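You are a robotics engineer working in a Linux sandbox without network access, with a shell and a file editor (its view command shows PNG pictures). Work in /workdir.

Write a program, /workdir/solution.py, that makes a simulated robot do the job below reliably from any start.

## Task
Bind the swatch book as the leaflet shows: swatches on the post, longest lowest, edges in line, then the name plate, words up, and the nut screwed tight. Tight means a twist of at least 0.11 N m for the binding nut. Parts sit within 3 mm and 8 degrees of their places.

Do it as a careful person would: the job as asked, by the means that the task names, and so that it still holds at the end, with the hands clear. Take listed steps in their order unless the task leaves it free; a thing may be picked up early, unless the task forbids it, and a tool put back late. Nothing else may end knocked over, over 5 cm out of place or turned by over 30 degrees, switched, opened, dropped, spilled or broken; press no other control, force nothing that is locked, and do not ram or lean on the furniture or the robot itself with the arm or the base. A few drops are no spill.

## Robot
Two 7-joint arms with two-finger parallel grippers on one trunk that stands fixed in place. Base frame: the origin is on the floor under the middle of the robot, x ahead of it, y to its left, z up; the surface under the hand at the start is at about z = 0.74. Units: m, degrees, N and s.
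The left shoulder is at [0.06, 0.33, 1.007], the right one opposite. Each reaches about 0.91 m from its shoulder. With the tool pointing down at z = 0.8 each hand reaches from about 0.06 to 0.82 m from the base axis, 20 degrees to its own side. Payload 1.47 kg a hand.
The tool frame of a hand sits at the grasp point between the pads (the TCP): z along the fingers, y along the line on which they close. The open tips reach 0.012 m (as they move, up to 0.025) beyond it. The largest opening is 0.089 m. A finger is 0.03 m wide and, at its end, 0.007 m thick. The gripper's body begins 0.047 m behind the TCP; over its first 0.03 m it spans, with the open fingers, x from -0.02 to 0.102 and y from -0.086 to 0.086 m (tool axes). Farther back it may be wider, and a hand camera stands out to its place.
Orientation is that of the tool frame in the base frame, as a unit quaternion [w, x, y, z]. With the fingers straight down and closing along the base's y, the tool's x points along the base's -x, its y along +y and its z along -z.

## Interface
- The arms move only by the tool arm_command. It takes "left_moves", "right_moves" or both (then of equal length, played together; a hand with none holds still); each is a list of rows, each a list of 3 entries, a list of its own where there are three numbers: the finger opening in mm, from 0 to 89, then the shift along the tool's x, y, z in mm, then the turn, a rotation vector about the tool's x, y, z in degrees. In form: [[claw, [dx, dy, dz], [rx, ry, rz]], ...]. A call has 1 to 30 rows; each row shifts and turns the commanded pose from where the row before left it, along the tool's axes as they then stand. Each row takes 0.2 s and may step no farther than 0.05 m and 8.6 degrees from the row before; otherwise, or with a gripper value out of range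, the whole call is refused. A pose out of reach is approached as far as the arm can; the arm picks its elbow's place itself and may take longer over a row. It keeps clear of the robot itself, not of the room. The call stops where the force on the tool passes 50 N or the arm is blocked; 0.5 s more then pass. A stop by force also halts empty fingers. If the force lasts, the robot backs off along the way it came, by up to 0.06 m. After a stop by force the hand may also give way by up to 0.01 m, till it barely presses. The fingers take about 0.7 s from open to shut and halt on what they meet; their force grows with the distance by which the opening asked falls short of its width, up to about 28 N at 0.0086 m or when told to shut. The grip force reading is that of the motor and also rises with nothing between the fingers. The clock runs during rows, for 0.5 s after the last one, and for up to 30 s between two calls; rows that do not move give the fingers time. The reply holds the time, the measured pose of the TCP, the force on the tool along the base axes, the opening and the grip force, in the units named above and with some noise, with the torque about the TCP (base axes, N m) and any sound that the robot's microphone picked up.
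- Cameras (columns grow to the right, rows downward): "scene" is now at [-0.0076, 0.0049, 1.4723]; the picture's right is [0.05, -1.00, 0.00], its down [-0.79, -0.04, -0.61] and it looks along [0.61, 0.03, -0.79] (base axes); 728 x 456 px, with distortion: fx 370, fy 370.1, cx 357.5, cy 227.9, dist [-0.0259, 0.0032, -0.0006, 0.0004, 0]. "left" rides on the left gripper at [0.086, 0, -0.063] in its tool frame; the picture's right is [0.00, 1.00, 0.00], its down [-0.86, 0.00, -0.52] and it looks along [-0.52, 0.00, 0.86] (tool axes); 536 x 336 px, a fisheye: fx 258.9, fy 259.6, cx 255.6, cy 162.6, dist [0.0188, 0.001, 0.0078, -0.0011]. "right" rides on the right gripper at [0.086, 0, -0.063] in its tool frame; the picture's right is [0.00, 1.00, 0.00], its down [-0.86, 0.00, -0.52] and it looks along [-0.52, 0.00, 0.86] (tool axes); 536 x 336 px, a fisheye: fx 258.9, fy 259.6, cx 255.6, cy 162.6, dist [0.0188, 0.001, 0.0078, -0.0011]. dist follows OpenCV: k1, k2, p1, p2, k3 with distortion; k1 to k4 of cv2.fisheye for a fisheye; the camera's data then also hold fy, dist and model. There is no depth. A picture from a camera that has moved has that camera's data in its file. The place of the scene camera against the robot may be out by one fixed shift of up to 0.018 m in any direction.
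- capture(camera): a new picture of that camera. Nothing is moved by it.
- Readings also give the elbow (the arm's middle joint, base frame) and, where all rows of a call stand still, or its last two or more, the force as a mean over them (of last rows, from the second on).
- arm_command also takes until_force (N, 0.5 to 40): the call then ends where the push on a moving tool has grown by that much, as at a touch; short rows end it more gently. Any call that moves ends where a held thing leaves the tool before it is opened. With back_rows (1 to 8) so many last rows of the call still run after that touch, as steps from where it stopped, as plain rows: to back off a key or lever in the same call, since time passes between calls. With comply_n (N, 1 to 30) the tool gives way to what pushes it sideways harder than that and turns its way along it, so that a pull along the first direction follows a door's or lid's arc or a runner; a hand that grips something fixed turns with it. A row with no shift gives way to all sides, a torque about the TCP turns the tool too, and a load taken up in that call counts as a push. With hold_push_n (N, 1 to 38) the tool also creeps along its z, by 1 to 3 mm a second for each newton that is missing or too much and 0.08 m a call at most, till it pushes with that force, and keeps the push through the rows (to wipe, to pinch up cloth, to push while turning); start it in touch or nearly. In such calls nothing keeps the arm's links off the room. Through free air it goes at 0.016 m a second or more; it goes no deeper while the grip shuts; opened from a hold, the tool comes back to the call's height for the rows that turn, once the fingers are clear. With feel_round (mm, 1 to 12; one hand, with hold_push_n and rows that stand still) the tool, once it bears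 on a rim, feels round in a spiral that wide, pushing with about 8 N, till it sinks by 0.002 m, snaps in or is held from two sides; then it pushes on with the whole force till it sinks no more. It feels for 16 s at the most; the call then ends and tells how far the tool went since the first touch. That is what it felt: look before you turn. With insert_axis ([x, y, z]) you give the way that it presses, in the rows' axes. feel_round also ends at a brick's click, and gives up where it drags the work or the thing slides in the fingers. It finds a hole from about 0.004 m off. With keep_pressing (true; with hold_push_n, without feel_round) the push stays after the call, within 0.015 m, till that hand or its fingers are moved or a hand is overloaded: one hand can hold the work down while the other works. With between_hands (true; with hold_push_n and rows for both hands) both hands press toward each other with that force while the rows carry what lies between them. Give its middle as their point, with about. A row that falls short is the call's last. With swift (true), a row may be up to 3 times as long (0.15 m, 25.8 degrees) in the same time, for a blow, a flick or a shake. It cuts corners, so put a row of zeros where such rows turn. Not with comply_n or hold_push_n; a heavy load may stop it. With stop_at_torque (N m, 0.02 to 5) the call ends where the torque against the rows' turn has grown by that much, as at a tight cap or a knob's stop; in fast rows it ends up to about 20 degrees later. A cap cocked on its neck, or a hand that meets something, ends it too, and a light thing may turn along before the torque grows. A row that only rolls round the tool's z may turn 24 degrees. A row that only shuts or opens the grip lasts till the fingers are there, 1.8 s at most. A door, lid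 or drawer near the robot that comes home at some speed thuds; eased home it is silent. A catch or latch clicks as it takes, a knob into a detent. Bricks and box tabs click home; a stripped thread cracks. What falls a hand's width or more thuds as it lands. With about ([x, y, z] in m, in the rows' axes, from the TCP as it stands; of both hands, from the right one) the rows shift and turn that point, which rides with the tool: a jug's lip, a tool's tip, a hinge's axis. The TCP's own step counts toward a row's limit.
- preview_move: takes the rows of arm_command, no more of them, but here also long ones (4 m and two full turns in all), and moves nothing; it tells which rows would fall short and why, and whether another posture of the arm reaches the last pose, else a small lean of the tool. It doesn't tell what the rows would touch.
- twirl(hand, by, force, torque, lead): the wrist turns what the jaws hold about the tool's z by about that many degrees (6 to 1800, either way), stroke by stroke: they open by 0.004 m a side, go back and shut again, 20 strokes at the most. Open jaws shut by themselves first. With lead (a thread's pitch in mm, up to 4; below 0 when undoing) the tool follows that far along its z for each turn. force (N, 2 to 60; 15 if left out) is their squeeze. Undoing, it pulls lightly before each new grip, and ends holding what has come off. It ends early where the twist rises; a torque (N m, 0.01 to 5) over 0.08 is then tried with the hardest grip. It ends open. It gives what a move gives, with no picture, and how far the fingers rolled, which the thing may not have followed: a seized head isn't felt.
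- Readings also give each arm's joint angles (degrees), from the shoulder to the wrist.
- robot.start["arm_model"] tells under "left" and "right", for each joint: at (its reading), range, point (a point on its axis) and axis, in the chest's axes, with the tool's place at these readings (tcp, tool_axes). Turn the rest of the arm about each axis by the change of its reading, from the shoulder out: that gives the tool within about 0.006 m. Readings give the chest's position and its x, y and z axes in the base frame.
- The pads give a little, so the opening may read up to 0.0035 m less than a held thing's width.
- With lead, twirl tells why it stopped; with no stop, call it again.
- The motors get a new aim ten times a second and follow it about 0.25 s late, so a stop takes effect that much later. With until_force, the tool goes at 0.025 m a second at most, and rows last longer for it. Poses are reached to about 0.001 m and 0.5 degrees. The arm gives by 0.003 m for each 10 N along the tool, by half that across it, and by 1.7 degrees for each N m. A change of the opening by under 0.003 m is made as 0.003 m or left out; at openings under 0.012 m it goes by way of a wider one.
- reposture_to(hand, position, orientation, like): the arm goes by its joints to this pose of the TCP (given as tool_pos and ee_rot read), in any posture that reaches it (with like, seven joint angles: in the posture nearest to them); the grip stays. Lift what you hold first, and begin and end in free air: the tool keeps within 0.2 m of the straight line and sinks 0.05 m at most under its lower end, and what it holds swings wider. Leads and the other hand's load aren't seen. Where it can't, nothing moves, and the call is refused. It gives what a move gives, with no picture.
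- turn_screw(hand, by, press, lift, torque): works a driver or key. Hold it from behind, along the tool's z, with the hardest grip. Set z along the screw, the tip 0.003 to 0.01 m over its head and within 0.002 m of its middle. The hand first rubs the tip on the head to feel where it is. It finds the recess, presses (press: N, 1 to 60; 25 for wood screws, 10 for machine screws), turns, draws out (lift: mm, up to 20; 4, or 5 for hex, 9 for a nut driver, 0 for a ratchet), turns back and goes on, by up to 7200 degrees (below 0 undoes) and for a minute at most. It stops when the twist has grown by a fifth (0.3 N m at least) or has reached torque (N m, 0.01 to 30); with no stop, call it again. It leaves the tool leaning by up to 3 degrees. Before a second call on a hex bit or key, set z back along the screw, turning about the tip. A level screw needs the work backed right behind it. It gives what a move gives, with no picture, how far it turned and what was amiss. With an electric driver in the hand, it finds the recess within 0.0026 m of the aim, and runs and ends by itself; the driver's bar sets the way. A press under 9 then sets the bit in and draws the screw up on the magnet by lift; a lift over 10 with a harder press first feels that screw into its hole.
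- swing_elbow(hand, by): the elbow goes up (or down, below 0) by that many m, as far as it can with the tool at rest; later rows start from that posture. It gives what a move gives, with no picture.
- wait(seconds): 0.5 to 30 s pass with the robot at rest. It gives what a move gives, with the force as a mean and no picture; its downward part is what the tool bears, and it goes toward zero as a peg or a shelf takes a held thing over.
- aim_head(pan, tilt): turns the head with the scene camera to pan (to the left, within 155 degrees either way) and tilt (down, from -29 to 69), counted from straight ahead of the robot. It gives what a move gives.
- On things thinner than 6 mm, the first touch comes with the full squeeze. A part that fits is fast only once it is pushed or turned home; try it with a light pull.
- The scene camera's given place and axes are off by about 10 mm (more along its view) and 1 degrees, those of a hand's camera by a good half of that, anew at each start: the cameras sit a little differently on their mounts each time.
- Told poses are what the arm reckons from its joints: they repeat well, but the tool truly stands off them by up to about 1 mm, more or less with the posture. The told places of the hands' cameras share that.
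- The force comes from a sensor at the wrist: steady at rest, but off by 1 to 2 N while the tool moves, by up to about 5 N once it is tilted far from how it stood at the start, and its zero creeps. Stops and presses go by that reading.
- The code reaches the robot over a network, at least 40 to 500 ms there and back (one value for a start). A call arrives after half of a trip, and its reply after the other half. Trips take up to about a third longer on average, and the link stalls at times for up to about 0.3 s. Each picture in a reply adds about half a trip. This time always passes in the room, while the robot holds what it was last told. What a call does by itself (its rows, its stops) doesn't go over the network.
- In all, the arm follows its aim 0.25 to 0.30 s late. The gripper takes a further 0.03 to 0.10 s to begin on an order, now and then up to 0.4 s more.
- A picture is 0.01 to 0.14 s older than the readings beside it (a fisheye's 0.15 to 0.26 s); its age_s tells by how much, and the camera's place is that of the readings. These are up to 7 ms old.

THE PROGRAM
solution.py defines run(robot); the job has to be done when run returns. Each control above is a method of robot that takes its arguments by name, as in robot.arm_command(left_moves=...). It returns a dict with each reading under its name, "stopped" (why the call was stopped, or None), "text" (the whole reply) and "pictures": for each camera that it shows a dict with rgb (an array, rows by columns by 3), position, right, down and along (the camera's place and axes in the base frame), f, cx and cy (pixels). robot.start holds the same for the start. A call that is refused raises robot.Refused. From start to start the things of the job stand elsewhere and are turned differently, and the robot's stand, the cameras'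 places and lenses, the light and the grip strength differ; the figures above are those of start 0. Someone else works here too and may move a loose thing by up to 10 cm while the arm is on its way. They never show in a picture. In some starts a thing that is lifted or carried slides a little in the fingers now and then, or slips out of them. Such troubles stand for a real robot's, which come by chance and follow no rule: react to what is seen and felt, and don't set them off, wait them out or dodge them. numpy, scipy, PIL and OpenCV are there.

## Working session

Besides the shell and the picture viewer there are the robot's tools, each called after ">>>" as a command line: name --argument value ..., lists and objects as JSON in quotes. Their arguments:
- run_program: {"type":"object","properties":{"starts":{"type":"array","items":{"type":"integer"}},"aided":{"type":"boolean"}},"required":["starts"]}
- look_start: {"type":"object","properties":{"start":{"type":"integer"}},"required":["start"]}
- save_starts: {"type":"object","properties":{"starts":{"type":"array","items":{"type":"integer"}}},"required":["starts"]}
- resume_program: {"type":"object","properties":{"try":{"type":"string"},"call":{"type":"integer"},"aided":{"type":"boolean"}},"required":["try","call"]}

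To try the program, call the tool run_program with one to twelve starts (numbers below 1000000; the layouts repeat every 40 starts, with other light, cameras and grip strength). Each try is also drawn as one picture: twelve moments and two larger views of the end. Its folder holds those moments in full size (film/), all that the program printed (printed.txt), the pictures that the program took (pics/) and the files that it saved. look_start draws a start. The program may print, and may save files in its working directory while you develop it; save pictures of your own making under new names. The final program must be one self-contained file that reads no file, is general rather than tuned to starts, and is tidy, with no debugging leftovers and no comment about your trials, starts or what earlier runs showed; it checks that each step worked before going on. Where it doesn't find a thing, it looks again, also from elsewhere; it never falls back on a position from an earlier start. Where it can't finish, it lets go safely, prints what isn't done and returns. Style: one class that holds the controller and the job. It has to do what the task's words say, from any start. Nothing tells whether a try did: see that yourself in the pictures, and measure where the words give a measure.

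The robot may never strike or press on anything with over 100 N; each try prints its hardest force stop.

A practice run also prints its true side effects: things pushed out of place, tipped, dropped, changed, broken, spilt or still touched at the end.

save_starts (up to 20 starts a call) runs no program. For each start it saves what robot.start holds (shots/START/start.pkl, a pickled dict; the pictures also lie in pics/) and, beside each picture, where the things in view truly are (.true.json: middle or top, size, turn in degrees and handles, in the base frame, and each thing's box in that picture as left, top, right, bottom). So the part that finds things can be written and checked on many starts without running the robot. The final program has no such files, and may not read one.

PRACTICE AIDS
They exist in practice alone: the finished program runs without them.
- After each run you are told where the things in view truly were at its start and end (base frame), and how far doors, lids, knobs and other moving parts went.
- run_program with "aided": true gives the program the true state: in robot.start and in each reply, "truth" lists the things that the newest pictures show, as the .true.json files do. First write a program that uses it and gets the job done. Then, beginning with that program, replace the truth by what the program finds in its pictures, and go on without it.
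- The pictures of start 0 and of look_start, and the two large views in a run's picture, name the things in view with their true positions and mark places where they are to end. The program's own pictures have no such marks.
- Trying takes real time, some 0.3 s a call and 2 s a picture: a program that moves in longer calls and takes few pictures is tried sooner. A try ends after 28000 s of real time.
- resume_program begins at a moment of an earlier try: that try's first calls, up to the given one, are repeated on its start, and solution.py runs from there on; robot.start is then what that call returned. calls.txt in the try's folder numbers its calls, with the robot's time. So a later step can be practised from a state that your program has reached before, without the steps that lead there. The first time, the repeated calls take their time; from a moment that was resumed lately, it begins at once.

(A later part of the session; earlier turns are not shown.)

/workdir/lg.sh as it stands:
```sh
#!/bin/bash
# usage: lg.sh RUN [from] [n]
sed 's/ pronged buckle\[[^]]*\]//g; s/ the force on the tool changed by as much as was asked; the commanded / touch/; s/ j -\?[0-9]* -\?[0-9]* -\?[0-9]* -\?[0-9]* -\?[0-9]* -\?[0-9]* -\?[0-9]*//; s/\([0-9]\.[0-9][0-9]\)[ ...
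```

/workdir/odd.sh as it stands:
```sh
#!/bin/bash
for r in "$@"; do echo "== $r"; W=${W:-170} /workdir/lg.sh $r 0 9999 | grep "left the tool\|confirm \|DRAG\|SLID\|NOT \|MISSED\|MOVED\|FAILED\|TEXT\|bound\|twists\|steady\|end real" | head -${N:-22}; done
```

>>> run_program --starts '[41,44,46,47,49,50,51,52,53,54]' --aided true

```text
start 41: the program ran to its end; ended at 792 s after 420 calls; force stops 0; side effects: none; picture: runs/032_start41/film.png
truly, at the start (base frame, m): back board middle [0.683, -0.067, 0.762], turned -106.0 degrees; leather swatch middle [0.653, -0.278, 0.758], turned -91.0 degrees; leather swatch middle [0.581, 0.15, 0.758], turned -85.0 degrees; leather swatch middle [0.497, -0.274, 0.758], turned -91.0 degrees; leather swatch middle [0.737, 0.163, 0.758], turned -85.0 degrees; leather swatch middle [0.504, 0.144, 0.758], turned -85.0 degrees; leather swatch middle [0.731, -0.28, 0.758], turned -91.0 degrees; leather swatch middle [0.659, 0.156, 0.758], turned -85.0 degrees; leather swatch middle [0.575, -0.276, 0.758], turned -91.0 degrees; name plate middle [0.524, 0.002, 0.758], turned -97.0 degrees; binding nut middle [0.591, -0.12, 0.746], turned -159.0 degrees; swatch rest middle [0.614, -0.277, 0.748], turned -91.0 degrees; plate block middle [0.524, 0.002, 0.748], turned -97.0 degrees; swatch rest middle [0.62, 0.153, 0.748], turned -85.0 degrees
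truly, at the end (base frame, m): back board middle [0.632, -0.031, 0.762], turned -76.0 degrees; leather swatch middle [0.63, -0.022, 0.746], turned -76.0 degrees; leather swatch middle [0.628, -0.015, 0.749], turned -76.0 degrees; leather swatch middle [0.627, -0.01, 0.752], turned -76.0 degrees; leather swatch middle [0.625, -0.003, 0.755], turned -76.0 degrees; leather swatch middle [0.624, 0.003, 0.758], turned -76.0 degrees; leather swatch middle [0.622, 0.01, 0.761], turned -76.0 degrees; leather swatch middle [0.62, 0.016, 0.764], turned -76.0 degrees; leather swatch middle [0.619, 0.022, 0.767], turned -76.0 degrees; name plate middle [0.617, 0.029, 0.771], turned -76.0 degrees; binding nut middle [0.614, 0.037, 0.779], turned -89.0 degrees; brown mailer left front ear middle [0.556, -0.571, 0.741], turned to -0.0 degrees (shut 90.0, open 0.0); brown mailer left inner wall middle [0.64, -0.491, 0.741], turned to 0.0 degrees (shut 90.0, open 0.0); brown mailer left wall top middle [0.64, -0.525, 0.741], turned to 0.0 degrees (shut 90.0, open 0.0); pronged buckle middle [0.66, 0.52, 0.762], turned -2.0 degrees; brown mailer left outer wall middle [0.64, -0.56, 0.741], turned to -0.0 degrees (shut 90.0, open 0.0)
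truly, parts that move: brown mailer left front ear turns from 90 (shut) to 0 (open) degrees: -0 at the start, -0 to -0 on the way, -0 at the end; brown mailer left inner wall turns from 90 (shut) to 0 (open) degrees: 0 at the start, 0 to 0 on the way, 0 at the end; brown mailer left wall top turns from 90 (shut) to 0 (open) degrees: 0 at the start, 0 to 0 on the way, 0 at the end; brown mailer left outer wall turns from 90 (shut) to 0 (open) degrees: -0 at the start, -0 to -0 on the way, -0 at the end; brown mailer left back ear turns from 90 (shut) to 0 (open) degrees: 0 at the start, 0 to 0 on the way, 0 at the end
The book is bound; the nut bore a twist of 0.26 N m.

start 44: the program ran to its end; ended at 868 s after 392 calls; force stops 0; side effects: none; picture: runs/032_start44/film.png
truly, at the start (base frame, m): back board middle [0.55, -0.042, 0.762], turned -156.0 degrees; leather swatch middle [0.547, -0.265, 0.758], turned -94.0 degrees; leather swatch middle [0.443, 0.211, 0.758], turned -88.0 degrees; leather swatch middle [0.391, -0.254, 0.758], turned -94.0 degrees; leather swatch middle [0.599, 0.217, 0.758], turned -88.0 degrees; leather swatch middle [0.365, 0.208, 0.758], turned -88.0 degrees; leather swatch middle [0.625, -0.271, 0.758], turned -94.0 degrees; leather swatch middle [0.521, 0.214, 0.758], turned -88.0 degrees; leather swatch middle [0.469, -0.259, 0.758], turned -94.0 degrees; name plate middle [0.373, -0.015, 0.758], turned -97.0 degrees; binding nut middle [0.569, 0.087, 0.746], turned 37.0 degrees; swatch rest middle [0.482, 0.212, 0.748], turned -88.0 degrees; swatch rest middle [0.508, -0.262, 0.748], turned -94.0 degrees; plate block middle [0.373, -0.015, 0.748], turned -97.0 degrees; brown mailer left inner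 wall middle [0.49, -0.441, 0.741], turned to 0.0 degrees (shut 90.0, open 0.0); pronged buckle middle [0.51, 0.57, 0.762], turned -2.0 degrees
truly, at the end (base frame, m): back board middle [0.472, -0.071, 0.762], turned -154.0 degrees; leather swatch middle [0.48, -0.067, 0.746], turned -154.0 degrees; leather swatch middle [0.486, -0.064, 0.749], turned -154.0 degrees; leather swatch middle [0.492, -0.061, 0.752], turned -154.0 degrees; leather swatch middle [0.498, -0.058, 0.755], turned -154.0 degrees; leather swatch middle [0.504, -0.055, 0.758], turned -154.0 degrees; leather swatch middle [0.509, -0.052, 0.761], turned -154.0 degrees; leather swatch middle [0.515, -0.049, 0.764], turned -154.0 degrees; leather swatch middle [0.521, -0.046, 0.767], turned -154.0 degrees; name plate middle [0.527, -0.044, 0.771], turned -154.0 degrees; binding nut middle [0.534, -0.039, 0.779], turned 8.0 degrees; brown mailer left wall top middle [0.49, -0.475, 0.741], turned to 0.0 degrees (shut 90.0, open 0.0); brown mailer left inner wall middle [0.49, -0.441, 0.741], turned to 0.0 degrees (shut 90.0, open 0.0); brown mailer left outer wall middle [0.49, -0.51, 0.741], turned to -0.0 degrees (shut 90.0, open 0.0); brown mailer left front ear middle [0.406, -0.521, 0.741], turned to -0.0 degrees (shut 90.0, open 0.0); pronged buckle middle [0.51, 0.57, 0.762], turned -2.0 degrees
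truly, parts that move: brown mailer left inner wall turns from 90 (shut) to 0 (open) degrees: 0 at the start, 0 to 0 on the way, 0 at the end; brown mailer left wall top turns from 90 (shut) to 0 (open) degrees: 0 at the start, 0 to 0 on the way, 0 at the end; brown mailer left outer wall turns from 90 (shut) to 0 (open) degrees: -0 at the start, -0 to -0 on the way, -0 at the end; brown mailer left front ear turns from 90 (shut) to 0 (open) degrees: -0 at the start, -0 to -0 on the way, -0 at the end; brown mailer left back ear turns from 90 (shut) to 0 (open) degrees: 0 at the start, 0 to 0 on the way, 0 at the end
The book is bound; the nut bore a twist of 0.17 N m.

start 46: the program ran to its end; ended at 869 s after 467 calls; force stops 0; side effects: none; picture: runs/032_start46/film.png
truly, at the start (base frame, m): back board middle [0.552, 0.027, 0.762], turned 19.0 degrees; leather swatch middle [0.612, -0.137, 0.758], turned -93.0 degrees; leather swatch middle [0.589, 0.319, 0.758], turned -90.0 degrees; leather swatch middle [0.456, -0.13, 0.758], turned -93.0 degrees; leather swatch middle [0.745, 0.318, 0.758], turned -90.0 degrees; leather swatch middle [0.511, 0.32, 0.758], turned -90.0 degrees; leather swatch middle [0.69, -0.141, 0.758], turned -93.0 degrees; leather swatch middle [0.667, 0.318, 0.758], turned -90.0 degrees; leather swatch middle [0.534, -0.134, 0.758], turned -93.0 degrees; name plate middle [0.534, 0.161, 0.758], turned -81.0 degrees; binding nut middle [0.721, 0.155, 0.746], turned 101.0 degrees; swatch rest middle [0.573, -0.135, 0.748], turned -93.0 degrees; pronged buckle middle [0.61, 0.67, 0.762], turned -2.0 degrees; plate block middle [0.534, 0.161, 0.748], turned -81.0 degrees; brown mailer left inner wall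 middle [0.59, -0.341, 0.741], turned to 0.0 degrees (shut 90.0, open 0.0); pronged buckle middle [0.61, 0.73, 0.762], turned 2.0 degrees
truly, at the end (base frame, m): back board middle [0.553, 0.026, 0.762], turned 19.0 degrees; leather swatch middle [0.545, 0.024, 0.746], turned 20.0 degrees; leather swatch middle [0.538, 0.021, 0.749], turned 19.0 degrees; leather swatch middle [0.532, 0.019, 0.752], turned 19.0 degrees; leather swatch middle [0.526, 0.017, 0.755], turned 19.0 degrees; leather swatch middle [0.52, 0.015, 0.758], turned 19.0 degrees; leather swatch middle [0.514, 0.013, 0.761], turned 19.0 degrees; leather swatch middle [0.508, 0.011, 0.764], turned 19.0 degrees; leather swatch middle [0.502, 0.009, 0.767], turned 19.0 degrees; name plate middle [0.495, 0.006, 0.771], turned 19.0 degrees; binding nut middle [0.487, 0.004, 0.779], turned 8.0 degrees; brown mailer left front ear middle [0.506, -0.421, 0.741], turned to -0.0 degrees (shut 90.0, open 0.0); brown mailer front wall middle [0.505, -0.53, 0.741], turned to 0.0 degrees (shut 90.0, open 0.0); brown mailer left outer wall middle [0.59, -0.41, 0.741], turned to -0.0 degrees (shut 90.0, open 0.0); brown mailer middle [0.59, -0.53, 0.741], turned -90.0 degrees; brown mailer left wall top middle [0.59, -0.375, 0.741], turned to 0.0 degrees (shut 90.0, open 0.0)
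truly, parts that move: brown mailer left inner wall turns from 90 (shut) to 0 (open) degrees: 0 at the start, 0 to 0 on the way, 0 at the end; brown mailer left wall top turns from 90 (shut) to 0 (open) degrees: 0 at the start, 0 to 0 on the way, 0 at the end; brown mailer left front ear turns from 90 (shut) to 0 (open) degrees: -0 at the start, -0 to -0 on the way, -0 at the end; brown mailer front wall turns from 90 (shut) to 0 (open) degrees: 0 at the start, 0 to 0 on the way, 0 at the end; brown mailer left outer wall turns from 90 (shut) to 0 (open) degrees: -0 at the start, -0 to -0 on the way, -0 at the end; brown mailer left back ear turns from 90 (shut) to 0 (open) degrees: 0 at the start, 0 to 0 on the way, 0 at the end
The book is bound; the nut bore a twist of 0.17 N m.

start 47: the program ran to its end; ended at 961 s after 537 calls; force stops 0; side effects: none; picture: runs/032_start47/film.png
truly, at the start (base frame, m): back board middle [0.72, -0.052, 0.762], turned -69.0 degrees; leather swatch middle [0.638, -0.301, 0.758], turned -105.0 degrees; leather swatch middle [0.523, 0.154, 0.758], turned -92.0 degrees; leather swatch middle [0.488, -0.26, 0.758], turned -105.0 degrees; leather swatch middle [0.679, 0.148, 0.758], turned -92.0 degrees; leather swatch middle [0.445, 0.157, 0.758], turned -92.0 degrees; leather swatch middle [0.713, -0.322, 0.758], turned -105.0 degrees; leather swatch middle [0.601, 0.151, 0.758], turned -92.0 degrees; leather swatch middle [0.563, -0.281, 0.758], turned -105.0 degrees; name plate middle [0.473, -0.037, 0.758], turned -79.0 degrees; binding nut middle [0.537, -0.003, 0.746], turned 35.0 degrees; swatch rest middle [0.562, 0.153, 0.748], turned -92.0 degrees; swatch rest middle [0.6, -0.291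, 0.748], turned -105.0 degrees; plate block middle [0.473, -0.037, 0.748], turned -79.0 degrees; brown mailer left inner wall middle [0.59, -0.491, 0.741], turned to 0.0 degrees (shut 90.0, open 0.0); brown mailer left wall top middle [0.59, -0.525, 0.741], turned to 0.0 degrees (shut 90.0, open 0.0)
truly, at the end (base frame, m): back board middle [0.621, -0.046, 0.762], turned -88.0 degrees; leather swatch middle [0.62, -0.037, 0.746], turned -88.0 degrees; leather swatch middle [0.62, -0.03, 0.749], turned -88.0 degrees; leather swatch middle [0.62, -0.024, 0.752], turned -88.0 degrees; leather swatch middle [0.62, -0.018, 0.755], turned -88.0 degrees; leather swatch middle [0.62, -0.012, 0.758], turned -88.0 degrees; leather swatch middle [0.62, -0.004, 0.761], turned -88.0 degrees; leather swatch middle [0.619, 0.002, 0.764], turned -88.0 degrees; leather swatch middle [0.619, 0.008, 0.767], turned -88.0 degrees; name plate middle [0.619, 0.016, 0.771], turned -88.0 degrees; binding nut middle [0.619, 0.024, 0.779], turned 51.0 degrees; brown mailer left front ear middle [0.506, -0.571, 0.741], turned to -0.0 degrees (shut 90.0, open 0.0); brown mailer left inner wall middle [0.59, -0.491, 0.741], turned to 0.0 degrees (shut 90.0, open 0.0); pronged buckle middle [0.61, 0.52, 0.762], turned -2.0 degrees; brown mailer left wall top middle [0.59, -0.525, 0.741], turned to 0.0 degrees (shut 90.0, open 0.0); brown mailer left outer wall middle [0.59, -0.56, 0.741], turned to -0.0 degrees (shut 90.0, open 0.0)
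truly, parts that move: brown mailer left inner wall turns from 90 (shut) to 0 (open) degrees: 0 at the start, 0 to 0 on the way, 0 at the end; brown mailer left wall top turns from 90 (shut) to 0 (open) degrees: 0 at the start, 0 to 0 on the way, 0 at the end; brown mailer left front ear turns from 90 (shut) to 0 (open) degrees: -0 at the start, -0 to -0 on the way, -0 at the end; brown mailer left outer wall turns from 90 (shut) to 0 (open) degrees: -0 at the start, -0 to -0 on the way, -0 at the end; brown mailer left back ear turns from 90 (shut) to 0 (open) degrees: 0 at the start, 0 to 0 on the way, 0 at the end
The book is bound; the nut bore a twist of 0.17 N m.

start 49: the program ran to its end; ended at 853 s after 456 calls; force stops 0; side effects: none; picture: runs/032_start49/film.png
truly, at the start (base frame, m): back board middle [0.656, 0.117, 0.762], turned 7.0 degrees; leather swatch middle [0.631, -0.1, 0.758], turned -101.0 degrees; leather swatch middle [0.569, 0.308, 0.758], turned -86.0 degrees; leather swatch middle [0.478, -0.069, 0.758], turned -101.0 degrees; leather swatch middle [0.725, 0.32, 0.758], turned -86.0 degrees; leather swatch middle [0.492, 0.302, 0.758], turned -86.0 degrees; leather swatch middle [0.708, -0.115, 0.758], turned -101.0 degrees; leather swatch middle [0.647, 0.314, 0.758], turned -86.0 degrees; leather swatch middle [0.555, -0.085, 0.758], turned -101.0 degrees; name plate middle [0.496, 0.141, 0.758], turned -107.0 degrees; binding nut middle [0.427, 0.198, 0.746], turned 96.0 degrees; swatch rest middle [0.593, -0.092, 0.748], turned -101.0 degrees; swatch rest middle [0.608, 0.311, 0.748], turned -86.0 degrees; plate block middle [0.496, 0.141, 0.748], turned -107.0 degrees; brown mailer left inner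 wall middle [0.59, -0.341, 0.741], turned to 0.0 degrees (shut 90.0, open 0.0); brown mailer left wall top middle [0.59, -0.375, 0.741], turned to 0.0 degrees (shut 90.0, open 0.0)
truly, at the end (base frame, m): back board middle [0.617, 0.071, 0.762], turned 6.0 degrees; leather swatch middle [0.607, 0.07, 0.746], turned 6.0 degrees; leather swatch middle [0.602, 0.07, 0.749], turned 6.0 degrees; leather swatch middle [0.595, 0.069, 0.752], turned 6.0 degrees; leather swatch middle [0.588, 0.069, 0.755], turned 6.0 degrees; leather swatch middle [0.582, 0.068, 0.758], turned 6.0 degrees; leather swatch middle [0.575, 0.067, 0.761], turned 6.0 degrees; leather swatch middle [0.569, 0.066, 0.764], turned 6.0 degrees; leather swatch middle [0.563, 0.066, 0.767], turned 6.0 degrees; name plate middle [0.555, 0.065, 0.771], turned 6.0 degrees; binding nut middle [0.547, 0.064, 0.779], turned 87.0 degrees; brown mailer left front ear middle [0.506, -0.421, 0.741], turned to -0.0 degrees (shut 90.0, open 0.0); brown mailer front wall middle [0.505, -0.53, 0.741], turned to 0.0 degrees (shut 90.0, open 0.0); brown mailer left outer wall middle [0.59, -0.41, 0.741], turned to -0.0 degrees (shut 90.0, open 0.0); brown mailer middle [0.59, -0.53, 0.741], turned -90.0 degrees; brown mailer left wall top middle [0.59, -0.375, 0.741], turned to 0.0 degrees (shut 90.0, open 0.0)
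truly, parts that move: brown mailer left inner wall turns from 90 (shut) to 0 (open) degrees: 0 at the start, 0 to 0 on the way, 0 at the end; brown mailer left wall top turns from 90 (shut) to 0 (open) degrees: 0 at the start, 0 to 0 on the way, 0 at the end; brown mailer left front ear turns from 90 (shut) to 0 (open) degrees: -0 at the start, -0 to -0 on the way, -0 at the end; brown mailer front wall turns from 90 (shut) to 0 (open) degrees: 0 at the start, 0 to 0 on the way, 0 at the end; brown mailer left outer wall turns from 90 (shut) to 0 (open) degrees: -0 at the start, -0 to -0 on the way, -0 at the end
The book is bound; the nut bore a twist of 0.17 N m.

start 50: the program ran to its end; ended at 882 s after 414 calls; force stops 0; side effects: none; picture: runs/032_start50/film.png
truly, at the start (base frame, m): back board middle [0.658, -0.06, 0.762], turned -78.0 degrees; leather swatch middle [0.71, -0.287, 0.758], turned -82.0 degrees; leather swatch middle [0.593, 0.156, 0.758], turned -99.0 degrees; leather swatch middle [0.556, -0.31, 0.758], turned -82.0 degrees; leather swatch middle [0.748, 0.131, 0.758], turned -99.0 degrees; leather swatch middle [0.516, 0.168, 0.758], turned -99.0 degrees; leather swatch middle [0.787, -0.276, 0.758], turned -82.0 degrees; leather swatch middle [0.67, 0.144, 0.758], turned -99.0 degrees; leather swatch middle [0.633, -0.298, 0.758], turned -82.0 degrees; name plate middle [0.521, -0.122, 0.758], turned -111.0 degrees; binding nut middle [0.529, 0.01, 0.746], turned 40.0 degrees; swatch rest middle [0.632, 0.15, 0.748], turned -99.0 degrees; plate block middle [0.521, -0.122, 0.748], turned -111.0 degrees; swatch rest middle [0.672, -0.293, 0.748], turned -82.0 degrees; pronged buckle middle [0.66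, 0.52, 0.762], turned -2.0 degrees; pronged buckle middle [0.75, 0.52, 0.762], turned 3.0 degrees
truly, at the end (base frame, m): back board middle [0.623, -0.041, 0.762], turned -77.0 degrees; leather swatch middle [0.62, -0.033, 0.746], turned -77.0 degrees; leather swatch middle [0.619, -0.027, 0.749], turned -77.0 degrees; leather swatch middle [0.617, -0.02, 0.752], turned -77.0 degrees; leather swatch middle [0.616, -0.014, 0.755], turned -77.0 degrees; leather swatch middle [0.614, -0.007, 0.758], turned -77.0 degrees; leather swatch middle [0.613, -0.001, 0.761], turned -77.0 degrees; leather swatch middle [0.612, 0.006, 0.764], turned -78.0 degrees; leather swatch middle [0.61, 0.012, 0.767], turned -78.0 degrees; name plate middle [0.609, 0.019, 0.771], turned -78.0 degrees; binding nut middle [0.607, 0.027, 0.779], turned 32.0 degrees; brown mailer left front ear middle [0.556, -0.571, 0.741], turned to -0.0 degrees (shut 90.0, open 0.0); brown mailer left inner wall middle [0.64, -0.491, 0.741], turned to 0.0 degrees (shut 90.0, open 0.0); pronged buckle middle [0.66, 0.52, 0.762], turned -2.0 degrees; brown mailer left wall top middle [0.64, -0.525, 0.741], turned to 0.0 degrees (shut 90.0, open 0.0); brown mailer left outer wall middle [0.64, -0.56, 0.741], turned to -0.0 degrees (shut 90.0, open 0.0)
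truly, parts that move: brown mailer left front ear turns from 90 (shut) to 0 (open) degrees: -0 at the start, -0 to -0 on the way, -0 at the end; brown mailer left inner wall turns from 90 (shut) to 0 (open) degrees: 0 at the start, 0 to 0 on the way, 0 at the end; brown mailer left wall top turns from 90 (shut) to 0 (open) degrees: 0 at the start, 0 to 0 on the way, 0 at the end; brown mailer left outer wall turns from 90 (shut) to 0 (open) degrees: -0 at the start, -0 to -0 on the way, -0 at the end; brown mailer front wall turns from 90 (shut) to 0 (open) degrees: 0 at the start, 0 to 0 on the way, 0 at the end
The book is bound; the nut bore a twist of 0.24 N m.

start 51: the program ran to its end; ended at 834 s after 416 calls; force stops 0; side effects: none; picture: runs/032_start51/film.png
truly, at the start (base frame, m): back board middle [0.622, -0.032, 0.762], turned -131.0 degrees; leather swatch middle [0.552, -0.229, 0.758], turned -96.0 degrees; leather swatch middle [0.514, 0.193, 0.758], turned -95.0 degrees; leather swatch middle [0.397, -0.213, 0.758], turned -96.0 degrees; leather swatch middle [0.669, 0.179, 0.758], turned -95.0 degrees; leather swatch middle [0.436, 0.2, 0.758], turned -95.0 degrees; leather swatch middle [0.63, -0.237, 0.758], turned -96.0 degrees; leather swatch middle [0.592, 0.186, 0.758], turned -95.0 degrees; leather swatch middle [0.475, -0.221, 0.758], turned -96.0 degrees; name plate middle [0.429, 0.026, 0.758], turned -81.0 degrees; binding nut middle [0.499, -0.062, 0.746], turned -62.0 degrees; swatch rest middle [0.514, -0.225, 0.748], turned -96.0 degrees; swatch rest middle [0.553, 0.189, 0.748], turned -95.0 degrees; plate block middle [0.429, 0.026, 0.748], turned -81.0 degrees; brown mailer left inner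 wall middle [0.54, -0.441, 0.741], turned to 0.0 degrees (shut 90.0, open 0.0); brown mailer left wall top middle [0.54, -0.475, 0.741], turned to 0.0 degrees (shut 90.0, open 0.0)
truly, at the end (base frame, m): back board middle [0.598, -0.037, 0.762], turned -121.0 degrees; leather swatch middle [0.602, -0.03, 0.746], turned -121.0 degrees; leather swatch middle [0.606, -0.023, 0.749], turned -121.0 degrees; leather swatch middle [0.609, -0.018, 0.752], turned -121.0 degrees; leather swatch middle [0.612, -0.013, 0.755], turned -121.0 degrees; leather swatch middle [0.616, -0.007, 0.758], turned -121.0 degrees; leather swatch middle [0.619, -0.002, 0.761], turned -121.0 degrees; leather swatch middle [0.622, 0.004, 0.764], turned -121.0 degrees; leather swatch middle [0.626, 0.01, 0.767], turned -121.0 degrees; name plate middle [0.629, 0.016, 0.771], turned -121.0 degrees; binding nut middle [0.634, 0.023, 0.779], turned -89.0 degrees; brown mailer left front ear middle [0.456, -0.521, 0.741], turned to -0.0 degrees (shut 90.0, open 0.0); brown mailer left wall top middle [0.54, -0.475, 0.741], turned to 0.0 degrees (shut 90.0, open 0.0); brown mailer left inner wall middle [0.54, -0.441, 0.741], turned to 0.0 degrees (shut 90.0, open 0.0); brown mailer left outer wall middle [0.54, -0.51, 0.741], turned to -0.0 degrees (shut 90.0, open 0.0); pronged buckle middle [0.56, 0.57, 0.762], turned -2.0 degrees
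truly, parts that move: brown mailer left inner wall turns from 90 (shut) to 0 (open) degrees: 0 at the start, 0 to 0 on the way, 0 at the end; brown mailer left wall top turns from 90 (shut) to 0 (open) degrees: 0 at the start, 0 to 0 on the way, 0 at the end; brown mailer left front ear turns from 90 (shut) to 0 (open) degrees: -0 at the start, -0 to -0 on the way, -0 at the end; brown mailer left outer wall turns from 90 (shut) to 0 (open) degrees: -0 at the start, -0 to -0 on the way, -0 at the end; brown mailer front wall turns from 90 (shut) to 0 (open) degrees: 0 at the start, 0 to 0 on the way, 0 at the end
The book is bound; the nut bore a twist of 0.14 N m.

start 52: the program ran to its end; ended at 713 s after 421 calls; force stops 0; side effects: none; picture: runs/032_start52/film.png
truly, at the start (base frame, m): back board middle [0.649, -0.075, 0.762], turned -44.0 degrees; leather swatch middle [0.643, -0.281, 0.758], turned -95.0 degrees; leather swatch middle [0.581, 0.162, 0.758], turned -98.0 degrees; leather swatch middle [0.487, -0.269, 0.758], turned -95.0 degrees; leather swatch middle [0.735, 0.139, 0.758], turned -98.0 degrees; leather swatch middle [0.504, 0.174, 0.758], turned -98.0 degrees; leather swatch middle [0.721, -0.287, 0.758], turned -95.0 degrees; leather swatch middle [0.658, 0.151, 0.758], turned -98.0 degrees; leather swatch middle [0.565, -0.275, 0.758], turned -95.0 degrees; name plate middle [0.471, -0.068, 0.758], turned -121.0 degrees; binding nut middle [0.417, -0.257, 0.746], turned 145.0 degrees; swatch rest middle [0.619, 0.157, 0.748], turned -98.0 degrees; plate block middle [0.471, -0.068, 0.748], turned -121.0 degrees; swatch rest middle [0.604, -0.278, 0.748], turned -95.0 degrees; brown mailer left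 inner wall middle [0.59, -0.491, 0.741], turned to 0.0 degrees (shut 90.0, open 0.0)
truly, at the end (base frame, m): back board middle [0.558, -0.042, 0.762], turned -75.0 degrees; leather swatch middle [0.558, -0.033, 0.746], turned -72.0 degrees; leather swatch middle [0.554, -0.027, 0.749], turned -74.0 degrees; leather swatch middle [0.552, -0.021, 0.752], turned -74.0 degrees; leather swatch middle [0.55, -0.015, 0.755], turned -74.0 degrees; leather swatch middle [0.548, -0.008, 0.758], turned -74.0 degrees; leather swatch middle [0.547, -0.002, 0.761], turned -74.0 degrees; leather swatch middle [0.545, 0.004, 0.764], turned -75.0 degrees; leather swatch middle [0.543, 0.01, 0.767], turned -75.0 degrees; name plate middle [0.541, 0.017, 0.771], turned -75.0 degrees; binding nut middle [0.539, 0.026, 0.779], turned -86.0 degrees; brown mailer left front ear middle [0.506, -0.571, 0.741], turned to -0.0 degrees (shut 90.0, open 0.0); pronged buckle middle [0.61, 0.52, 0.762], turned -2.0 degrees; brown mailer left inner wall middle [0.59, -0.491, 0.741], turned to 0.0 degrees (shut 90.0, open 0.0); brown mailer left wall top middle [0.59, -0.525, 0.741], turned to 0.0 degrees (shut 90.0, open 0.0); brown mailer left outer wall middle [0.59, -0.56, 0.741], turned to -0.0 degrees (shut 90.0, open 0.0)
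truly, parts that move: brown mailer left inner wall turns from 90 (shut) to 0 (open) degrees: 0 at the start, 0 to 0 on the way, 0 at the end; brown mailer left front ear turns from 90 (shut) to 0 (open) degrees: -0 at the start, -0 to -0 on the way, -0 at the end; brown mailer left wall top turns from 90 (shut) to 0 (open) degrees: 0 at the start, 0 to 0 on the way, 0 at the end; brown mailer left outer wall turns from 90 (shut) to 0 (open) degrees: -0 at the start, -0 to -0 on the way, -0 at the end
The book is bound; the nut bore a twist of 0.16 N m.

start 53: the program ran to its end; ended at 719 s after 410 calls; force stops 0; side effects: none; picture: runs/032_start53/film.png
truly, at the start (base frame, m): back board middle [0.657, 0.056, 0.762], turned -21.0 degrees; leather swatch middle [0.665, -0.194, 0.758], turned -96.0 degrees; leather swatch middle [0.543, 0.232, 0.758], turned -75.0 degrees; leather swatch middle [0.509, -0.178, 0.758], turned -96.0 degrees; leather swatch middle [0.694, 0.271, 0.758], turned -75.0 degrees; leather swatch middle [0.467, 0.212, 0.758], turned -75.0 degrees; leather swatch middle [0.742, -0.202, 0.758], turned -96.0 degrees; leather swatch middle [0.618, 0.252, 0.758], turned -75.0 degrees; leather swatch middle [0.587, -0.186, 0.758], turned -96.0 degrees; name plate middle [0.51, 0.003, 0.758], turned -80.0 degrees; binding nut middle [0.425, 0.005, 0.746], turned -161.0 degrees; swatch rest middle [0.58, 0.242, 0.748], turned -75.0 degrees; brown mailer right front ear middle [0.506, -0.689, 0.741], turned to -0.0 degrees (shut 90.0, open 0.0); brown mailer front wall middle [0.505, -0.58, 0.741], turned to 0.0 degrees (shut 90.0, open 0.0); brown mailer right outer wall middle [0.59, -0.7, 0.741], turned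 to -0.0 degrees (shut 90.0, open 0.0); brown mailer right wall top middle [0.59, -0.735, 0.741], turned to 0.0 degrees (shut 90.0, open 0.0)
truly, at the end (base frame, m): back board middle [0.631, 0.016, 0.762], turned -55.0 degrees; leather swatch middle [0.626, 0.024, 0.746], turned -55.0 degrees; leather swatch middle [0.622, 0.029, 0.749], turned -56.0 degrees; leather swatch middle [0.619, 0.034, 0.752], turned -56.0 degrees; leather swatch middle [0.615, 0.039, 0.755], turned -55.0 degrees; leather swatch middle [0.611, 0.045, 0.758], turned -55.0 degrees; leather swatch middle [0.608, 0.05, 0.761], turned -56.0 degrees; leather swatch middle [0.604, 0.056, 0.764], turned -56.0 degrees; leather swatch middle [0.6, 0.061, 0.767], turned -56.0 degrees; name plate middle [0.596, 0.067, 0.771], turned -56.0 degrees; binding nut middle [0.591, 0.074, 0.779], turned -130.0 degrees; brown mailer left front ear middle [0.506, -0.471, 0.741], turned to -0.0 degrees (shut 90.0, open 0.0); brown mailer front wall middle [0.505, -0.58, 0.741], turned to 0.0 degrees (shut 90.0, open 0.0); brown mailer left outer wall middle [0.59, -0.46, 0.741], turned to -0.0 degrees (shut 90.0, open 0.0); brown mailer left wall top middle [0.59, -0.425, 0.741], turned to 0.0 degrees (shut 90.0, open 0.0); brown mailer left inner wall middle [0.59, -0.391, 0.741], turned to 0.0 degrees (shut 90.0, open 0.0)
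truly, parts that move: brown mailer right front ear turns from 90 (shut) to 0 (open) degrees: -0 at the start, -0 to -0 on the way, -0 at the end; brown mailer front wall turns from 90 (shut) to 0 (open) degrees: 0 at the start, 0 to 0 on the way, 0 at the end; brown mailer right outer wall turns from 90 (shut) to 0 (open) degrees: -0 at the start, -0 to -0 on the way, -0 at the end; brown mailer right wall top turns from 90 (shut) to 0 (open) degrees: 0 at the start, 0 to 0 on the way, 0 at the end; brown mailer left front ear turns from 90 (shut) to 0 (open) degrees: -0 at the start, -0 to -0 on the way, -0 at the end; brown mailer left inner wall turns from 90 (shut) to 0 (open) degrees: 0 at the start, 0 to 0 on the way, 0 at the end; brown mailer left wall top turns from 90 (shut) to 0 (open) degrees: 0 at the start, 0 to 0 on the way, 0 at the end; brown mailer left outer wall turns from 90 (shut) to 0 (open) degrees: -0 at the start, -0 to -0 on the way, -0 at the end
The book is bound; the nut bore a twist of 0.16 N m.

start 54: the program ran to its end; ended at 813 s after 402 calls; force stops 0; side effects: none; picture: runs/032_start54/film.png
truly, at the start (base frame, m): back board middle [0.622, -0.057, 0.762], turned -150.0 degrees; leather swatch middle [0.588, -0.299, 0.758], turned -92.0 degrees; leather swatch middle [0.503, 0.178, 0.758], turned -91.0 degrees; leather swatch middle [0.432, -0.292, 0.758], turned -92.0 degrees; leather swatch middle [0.659, 0.176, 0.758], turned -91.0 degrees; leather swatch middle [0.425, 0.179, 0.758], turned -91.0 degrees; leather swatch middle [0.666, -0.302, 0.758], turned -92.0 degrees; leather swatch middle [0.581, 0.177, 0.758], turned -91.0 degrees; leather swatch middle [0.51, -0.295, 0.758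], turned -92.0 degrees; name plate middle [0.455, -0.047, 0.758], turned -109.0 degrees; binding nut middle [0.405, -0.161, 0.746], turned -69.0 degrees; swatch rest middle [0.549, -0.297, 0.748], turned -92.0 degrees; plate block middle [0.455, -0.047, 0.748], turned -109.0 degrees; swatch rest middle [0.542, 0.177, 0.748], turned -91.0 degrees; brown mailer left inner wall middle [0.54, -0.491, 0.741], turned to 0.0 degrees (shut 90.0, open 0.0); brown mailer left wall top middle [0.54, -0.525, 0.741], turned to 0.0 degrees (shut 90.0, open 0.0)
truly, at the end (base frame, m): back board middle [0.53, -0.114, 0.762], turned -153.0 degrees; leather swatch middle [0.538, -0.11, 0.746], turned -154.0 degrees; leather swatch middle [0.543, -0.107, 0.749], turned -154.0 degrees; leather swatch middle [0.549, -0.104, 0.752], turned -154.0 degrees; leather swatch middle [0.555, -0.102, 0.755], turned -153.0 degrees; leather swatch middle [0.561, -0.099, 0.758], turned -154.0 degrees; leather swatch middle [0.567, -0.096, 0.761], turned -154.0 degrees; leather swatch middle [0.572, -0.093, 0.764], turned -154.0 degrees; leather swatch middle [0.578, -0.09, 0.767], turned -154.0 degrees; name plate middle [0.584, -0.087, 0.771], turned -154.0 degrees; binding nut middle [0.592, -0.083, 0.779], turned 178.0 degrees; pronged buckle middle [0.56, 0.52, 0.762], turned -2.0 degrees; brown mailer left inner wall middle [0.54, -0.491, 0.741], turned to 0.0 degrees (shut 90.0, open 0.0); brown mailer left wall top middle [0.54, -0.525, 0.741], turned to 0.0 degrees (shut 90.0, open 0.0); brown mailer left front ear middle [0.456, -0.571, 0.741], turned to -0.0 degrees (shut 90.0, open 0.0); pronged buckle middle [0.56, 0.58, 0.762], turned 2.0 degrees
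truly, parts that move: brown mailer left inner wall turns from 90 (shut) to 0 (open) degrees: 0 at the start, 0 to 0 on the way, 0 at the end; brown mailer left wall top turns from 90 (shut) to 0 (open) degrees: 0 at the start, 0 to 0 on the way, 0 at the end; brown mailer left front ear turns from 90 (shut) to 0 (open) degrees: -0 at the start, -0 to -0 on the way, -0 at the end; brown mailer left outer wall turns from 90 (shut) to 0 (open) degrees: -0 at the start, -0 to -0 on the way, -0 at the end
The book is bound; the nut bore a twist of 0.23 N m.
```

```bash
cd /workdir; ./odd.sh 032_start{41,44,46,47,49,50,51,52,53,54}; ./lg.sh 032_start52 540 70 | grep -v stroke; ls runs/032_start52
```

```text
== 032_start41
184 SLID? 0.80 0.79 [24.82  0.38 16.88] [ 0.08 -0.24 -0.06]
504 SLID? 0.8 0.86 [15.39  0.29 17.36] [-0.77  0.79 -0.04]
536 PICK MISSED binding nut 0.0185
552 confirm binding nut [515.27 -58.8  753.99] -0.003 1.9478 [1. 1. 1. 1.] [1. 1. 1. 1.] [np.True_, np.True_] True
632 steady 0.0012 0.4501 True [ 0.4  -1.14 -0.1 ] [-5.8, 40.0, 23.8, 105.9, 39.4, 23.1, -94.1]
783 bound 0.26 0.0005 []
792 end real 1276.1607 cpu 49.0648
== 032_start44
580 SLID? 0.81 0.81 [14.66  0.34 18.02] [ 0.06  0.07 -0.06]
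710 steady 0.0016 0.409 True [-0.43 -0.88 -0.5 ] [41.3, 7.4, -11.2, 149.3, 101.3, 23.2, -135.9]
847 twists [ 0.    0.    0.03  0.07  0.08 -0.02  0.05  0.18  0.17]
858 bound 0.17 0.0 []
868 end real 1398.9905 cpu 47.7844
== 032_start46
142 SLID? 0.79 0.98 [24.65  0.62 18.44] [ 0.61 -0.91  0.06]
171 stop left rise  the held thing left the tool; the commanded pose is now the measured  F [-0.1, 0.3, -0.3] p [0.5895, 0.3494, 0.8236]
171 PICK MISSED brown swatch 0.0436
184 confirm brown swatch [589.56 325.09 760.12] 90.1143 1.0881 [1.   0.99 0.94 0.42] [1.   1.   0.75 0.5 ] [np.True_, np.True_] True
365 SLID? 0.82 0.82 [25.63  0.38 17.95] [-0.16  0.31 -0.12]
552 SLID? 0.62 0.70 [14.22  0.32 17.63] [-1.22  0.56 -0.05]
575 PICK MISSED binding nut 0.0364
589 confirm binding nut [720.81 154.4  753.84] -0.0049 1.9074 [1. 1. 1. 1.] [1. 1. 1. 1.] [np.True_, np.True_] True
600 PICK MISSED binding nut 0.0364
613 confirm binding nut [720.92 154.35 753.67] -0.002 0.9251 [1. 1. 1. 1.] [1. 1. 1. 1.] [np.True_, np.True_] True
692 steady 0.0013 0.5183 True [ 0.11  0.28 -0.4 ] [13.2, 37.4, 10.2, 105.8, 56.1, 24.2, -99.5]
844 twists [0.   0.   0.01 0.04 0.15 0.14 0.14 0.15 0.02 0.04 0.17 0.2 ]
855 bound 0.17 0.0002 []
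869 end real 1402.5507 cpu 47.2406
== 032_start47
485 SLID? 0.66 0.68 [15.07  0.16 16.4 ] [-0.57 -0.3  -0.06]
519 stop right rise  the held thing left the tool; the commanded pose is now the measured  F [0.4, 0.3, -0.1] p [0.5371, -0.0044, 0.8282]
519 PICK MISSED binding nut 0.0179
533 confirm binding nut [539.75  -1.93 753.12] 0.0233 1.1632 [1. 1. 1. 1.] [1. 1. 1. 1.] [np.True_, np.True_] True
558 SLID? 0.83 0.89 [ 2.86  0.39 12.98] [ 0.03 -1.57  0.  ]
630 steady 0.0013 0.1602 True [-0.29  0.19 -0.3 ] [-12.5, 36.2, 29.1, 114.1, 41.9, 20.0, -98.7]
639 bound 0 0.0021 []
676 steady 0.0028 0.44 True [ 2.08 -1.02 -0.3 ] [-11.0, 36.0, 27.4, 113.5, 44.6, 20.9, -100.8]
806 twists [ 0.    0.   -0.01  0.03  0.09  0.13  0.22  0.17]
814 bound 0.17 None []
828 stop left square_up  the held thing left the tool; the commanded pose is now the measured  F [-0.2, 0.1, -0.3] p [0.6186, -0.0001, 0.7696]
848 steady 0.0011 0.3889 True [ 0.31 -0.64 -0.1 ] [-9.3, 35.6, 25.7, 113.3, 44.9, 21.5, -100.9]
886 bound 0.25 None []
923 steady 0.0013 0.3999 True [-0.83 -0.38 -0.2 ] [-8.3, 35.4, 24.6, 113.1, 45.7, 22.3, -101.1]
944 twists [ 0.    0.    0.13  0.17  0.11  0.09 -0.05  0.19]
953 bound 0.17 0.0022 []
961 end real 1588.3443 cpu 55.4545
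== 032_start49
150 stop left <genexpr>  the held thing left the tool; the commanded pose is now the measured  F [0.3, 0.3, -0.1] p [0.5848, 0.0649, 0.7684]
347 SLID? 0.60 1.0 [23.77  0.34 13.01] [ 0.35 -0.13  0.03]
395 SLID? 0.81 0.83 [23.98  0.43 18.38] [-0.61 -0.13 -0.06]
599 SLID? 0.66 0.73 [15.32  0.52 14.81] [-0.37 -0.4  -0.  ]
692 steady 0.0019 0.1015 True [-0.1 -1.2 -0.5] [11.6, 45.6, 5.9, 91.0, 49.9, 32.1, -95.7]
830 twists [0.   0.   0.17 0.23]
839 bound 0.17 0.0008 []
853 end real 1376.4318 cpu 42.5359
== 032_start50
579 SLID? 0.66 0.8 [15.58  0.18 14.89] [-1.63 -0.06 -0.1 ]
690 steady 0.0007 0.4507 True [-0.15 -0.14 -0.3 ] [-2.2, 36.9, 18.8, 108.4, 47.8, 24.8, -100.5]
858 twists [ 0.    0.    0.07  0.09  0.11  0.12  0.24  0.12 -0.03  0.    0.24]
870 bound 0.24 0.001 []
882 end real 1483.6698 cpu 49.2324
== 032_start51
191 SLID? 0.68 0.87 [24.67  0.34 15.66] [-0.63 -2.11  0.02]
386 SLID? 0.84 0.83 [24.78 -0.07 16.73] [-0.57  0.09 -0.02]
543 SLID? 0.73 0.73 [14.03  0.4  16.97] [-0.22  0.64 -0.02]
561 NOT FOUND binding nut
583 confirm binding nut [552.05  10.64 753.48] -0.0152 0.9571 [1. 1. 1. 1.] [1. 1. 1. 1.] [np.True_, np.True_] True
667 steady 0.0017 0.5611 True [ 0.4  -1.67 -0.3 ] [-3.8, 27.4, 24.9, 124.7, 62.2, 18.0, -111.1]
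814 twists [ 0.    0.   -0.09  0.02  0.17  0.11  0.11  0.11  0.01  0.02  0.14  0.12  0.01 -0.01  0.06  0.09]
824 bound 0.14 0.0006 []
834 end real 1385.149 cpu 48.3931
== 032_start52
217 SLID? 0.81 0.81 [23.47 -0.37 18.29] [ 0.43 -0.12  0.03]
288 SLID? 0.70 0.79 [25.53 -0.27 17.8 ] [-0.19  0.27 -0.02]
321 SLID? 0.75 0.79 [24.88 -0.23 16.59] [ 0.65 -0.01  0.04]
328 SLID? 0.78 0.83 [24.9  -0.24 16.53] [ 0.74 -0.04  0.02]
461 SLID? 0.65 0.72 [15.62  0.41 15.38] [-0.21 -0.56 -0.06]
554 steady 0.0011 0.4284 True [ 1.19 -0.41 -0.2 ] [21.2, 28.3, -5.1, 119.2, 74.3, 31.2, -118.3]
698 twists [ 0.    0.    0.06  0.05  0.19  0.15  0.12  0.06 -0.02  0.16]
706 bound 0.16 -0.0 []
713 end real 1266.256 cpu 51.2466
== 032_start53
571 steady 0.0009 0.1874 True [-0.03  0.06 -0.4 ] [-2.7, 47.1, 27.1, 96.9, 26.6, 21.3, -80.5]
701 twists [0.   0.   0.09 0.16 0.17]
710 bound 0.16 0.0005 []
719 end real 1155.5464 cpu 51.2093
== 032_start54
315 stop left lower  the held thing left the tool; the commanded pose is now the measured  F [-0.4, 0.0, 1.6] p [0.5647, -0.0945, 0.7809]
342 stop left <genexpr>  the held thing left the tool; the commanded pose is now the measured  F [0.0, 0.1, 0.5] p [0.4689, 0.0327, 0.823]
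343 THREAD FAILED green swatch 0.0435
346 NOT ON POST green swatch
359 confirm green swatch [449.33  85.21 754.11] 70.6756 15.1127 [1.   0.97 1.   0.84] [1.   0.99 0.99 0.78] [np.True_, np.True_] True
671 steady 0.0025 0.3249 True [ 0.66 -1.04 -0.5 ] [14.5, 11.9, 3.9, 143.2, 86.5, 25.8, -132.3]
794 twists [ 0.    0.   -0.04  0.13  0.23  0.23]
804 bound 0.23 0.0008 []
813 end real 1405.4378 cpu 51.9627
554 stop right lower  touch F [0.5, -1.1, -0.2] p [0.5772, -0.1215, 0.7713]
554 steady 0.0011 0.4284 True [ 1.19 -0.41 -0.2 ] [21.2, 28.3, -5.1, 119.2, 74.3, 31.2, -118.3]
555 look 47 left run/bind/screw
555 nut [ 1.5  -1.02  6.31] [0.6  0.88 1.   1.   1.  ] 0.6643
682 stop left screw  the torque grew by the amount asked; the commanded pose is now the me F [-0.1, 0.0, 0.4] p [0.5383, 0.0264, 0.8022]
698 twists [ 0.    0.    0.06  0.05  0.19  0.15  0.12  0.06 -0.02  0.16]
706 look 48 left bind/inspect/look_at s154[558, -33, 746, -72, 0] binding nut[539, 26, 779, -86, 0]
706 seen back board [ 2.49 -0.05 -0.07] -0.5269 [0.85 0.9  1.   0.57 0.  ] True
706 nut [-0.41 -0.6  -0.04] [1. 1. 1. 1. 1.] 0.7191
706 line black swatch 1.8603 0.3172 0.3168
706 line brown swatch 0.0 0.7968 0.712
706 line red swatch 0.0 0.848 0.5919
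706 line blue swatch 0.0 0.8026 0.5272
706 line green swatch 0.0 0.79 0.5349
706 line orange swatch -0.3219 0.5429 0.3599
706 line tan swatch -0.7539 0.8324 0.523
706 line white swatch -1.3642 0.5549 0.4198
706 line name plate -2.9233 0.617 0.6004
706 bound 0.16 -0.0 []
713 end real 1266.256 cpu 51.2466
calls.txt
dev.pkl
dev.txt
film
film.png
pics
printed.txt
solution.py
```

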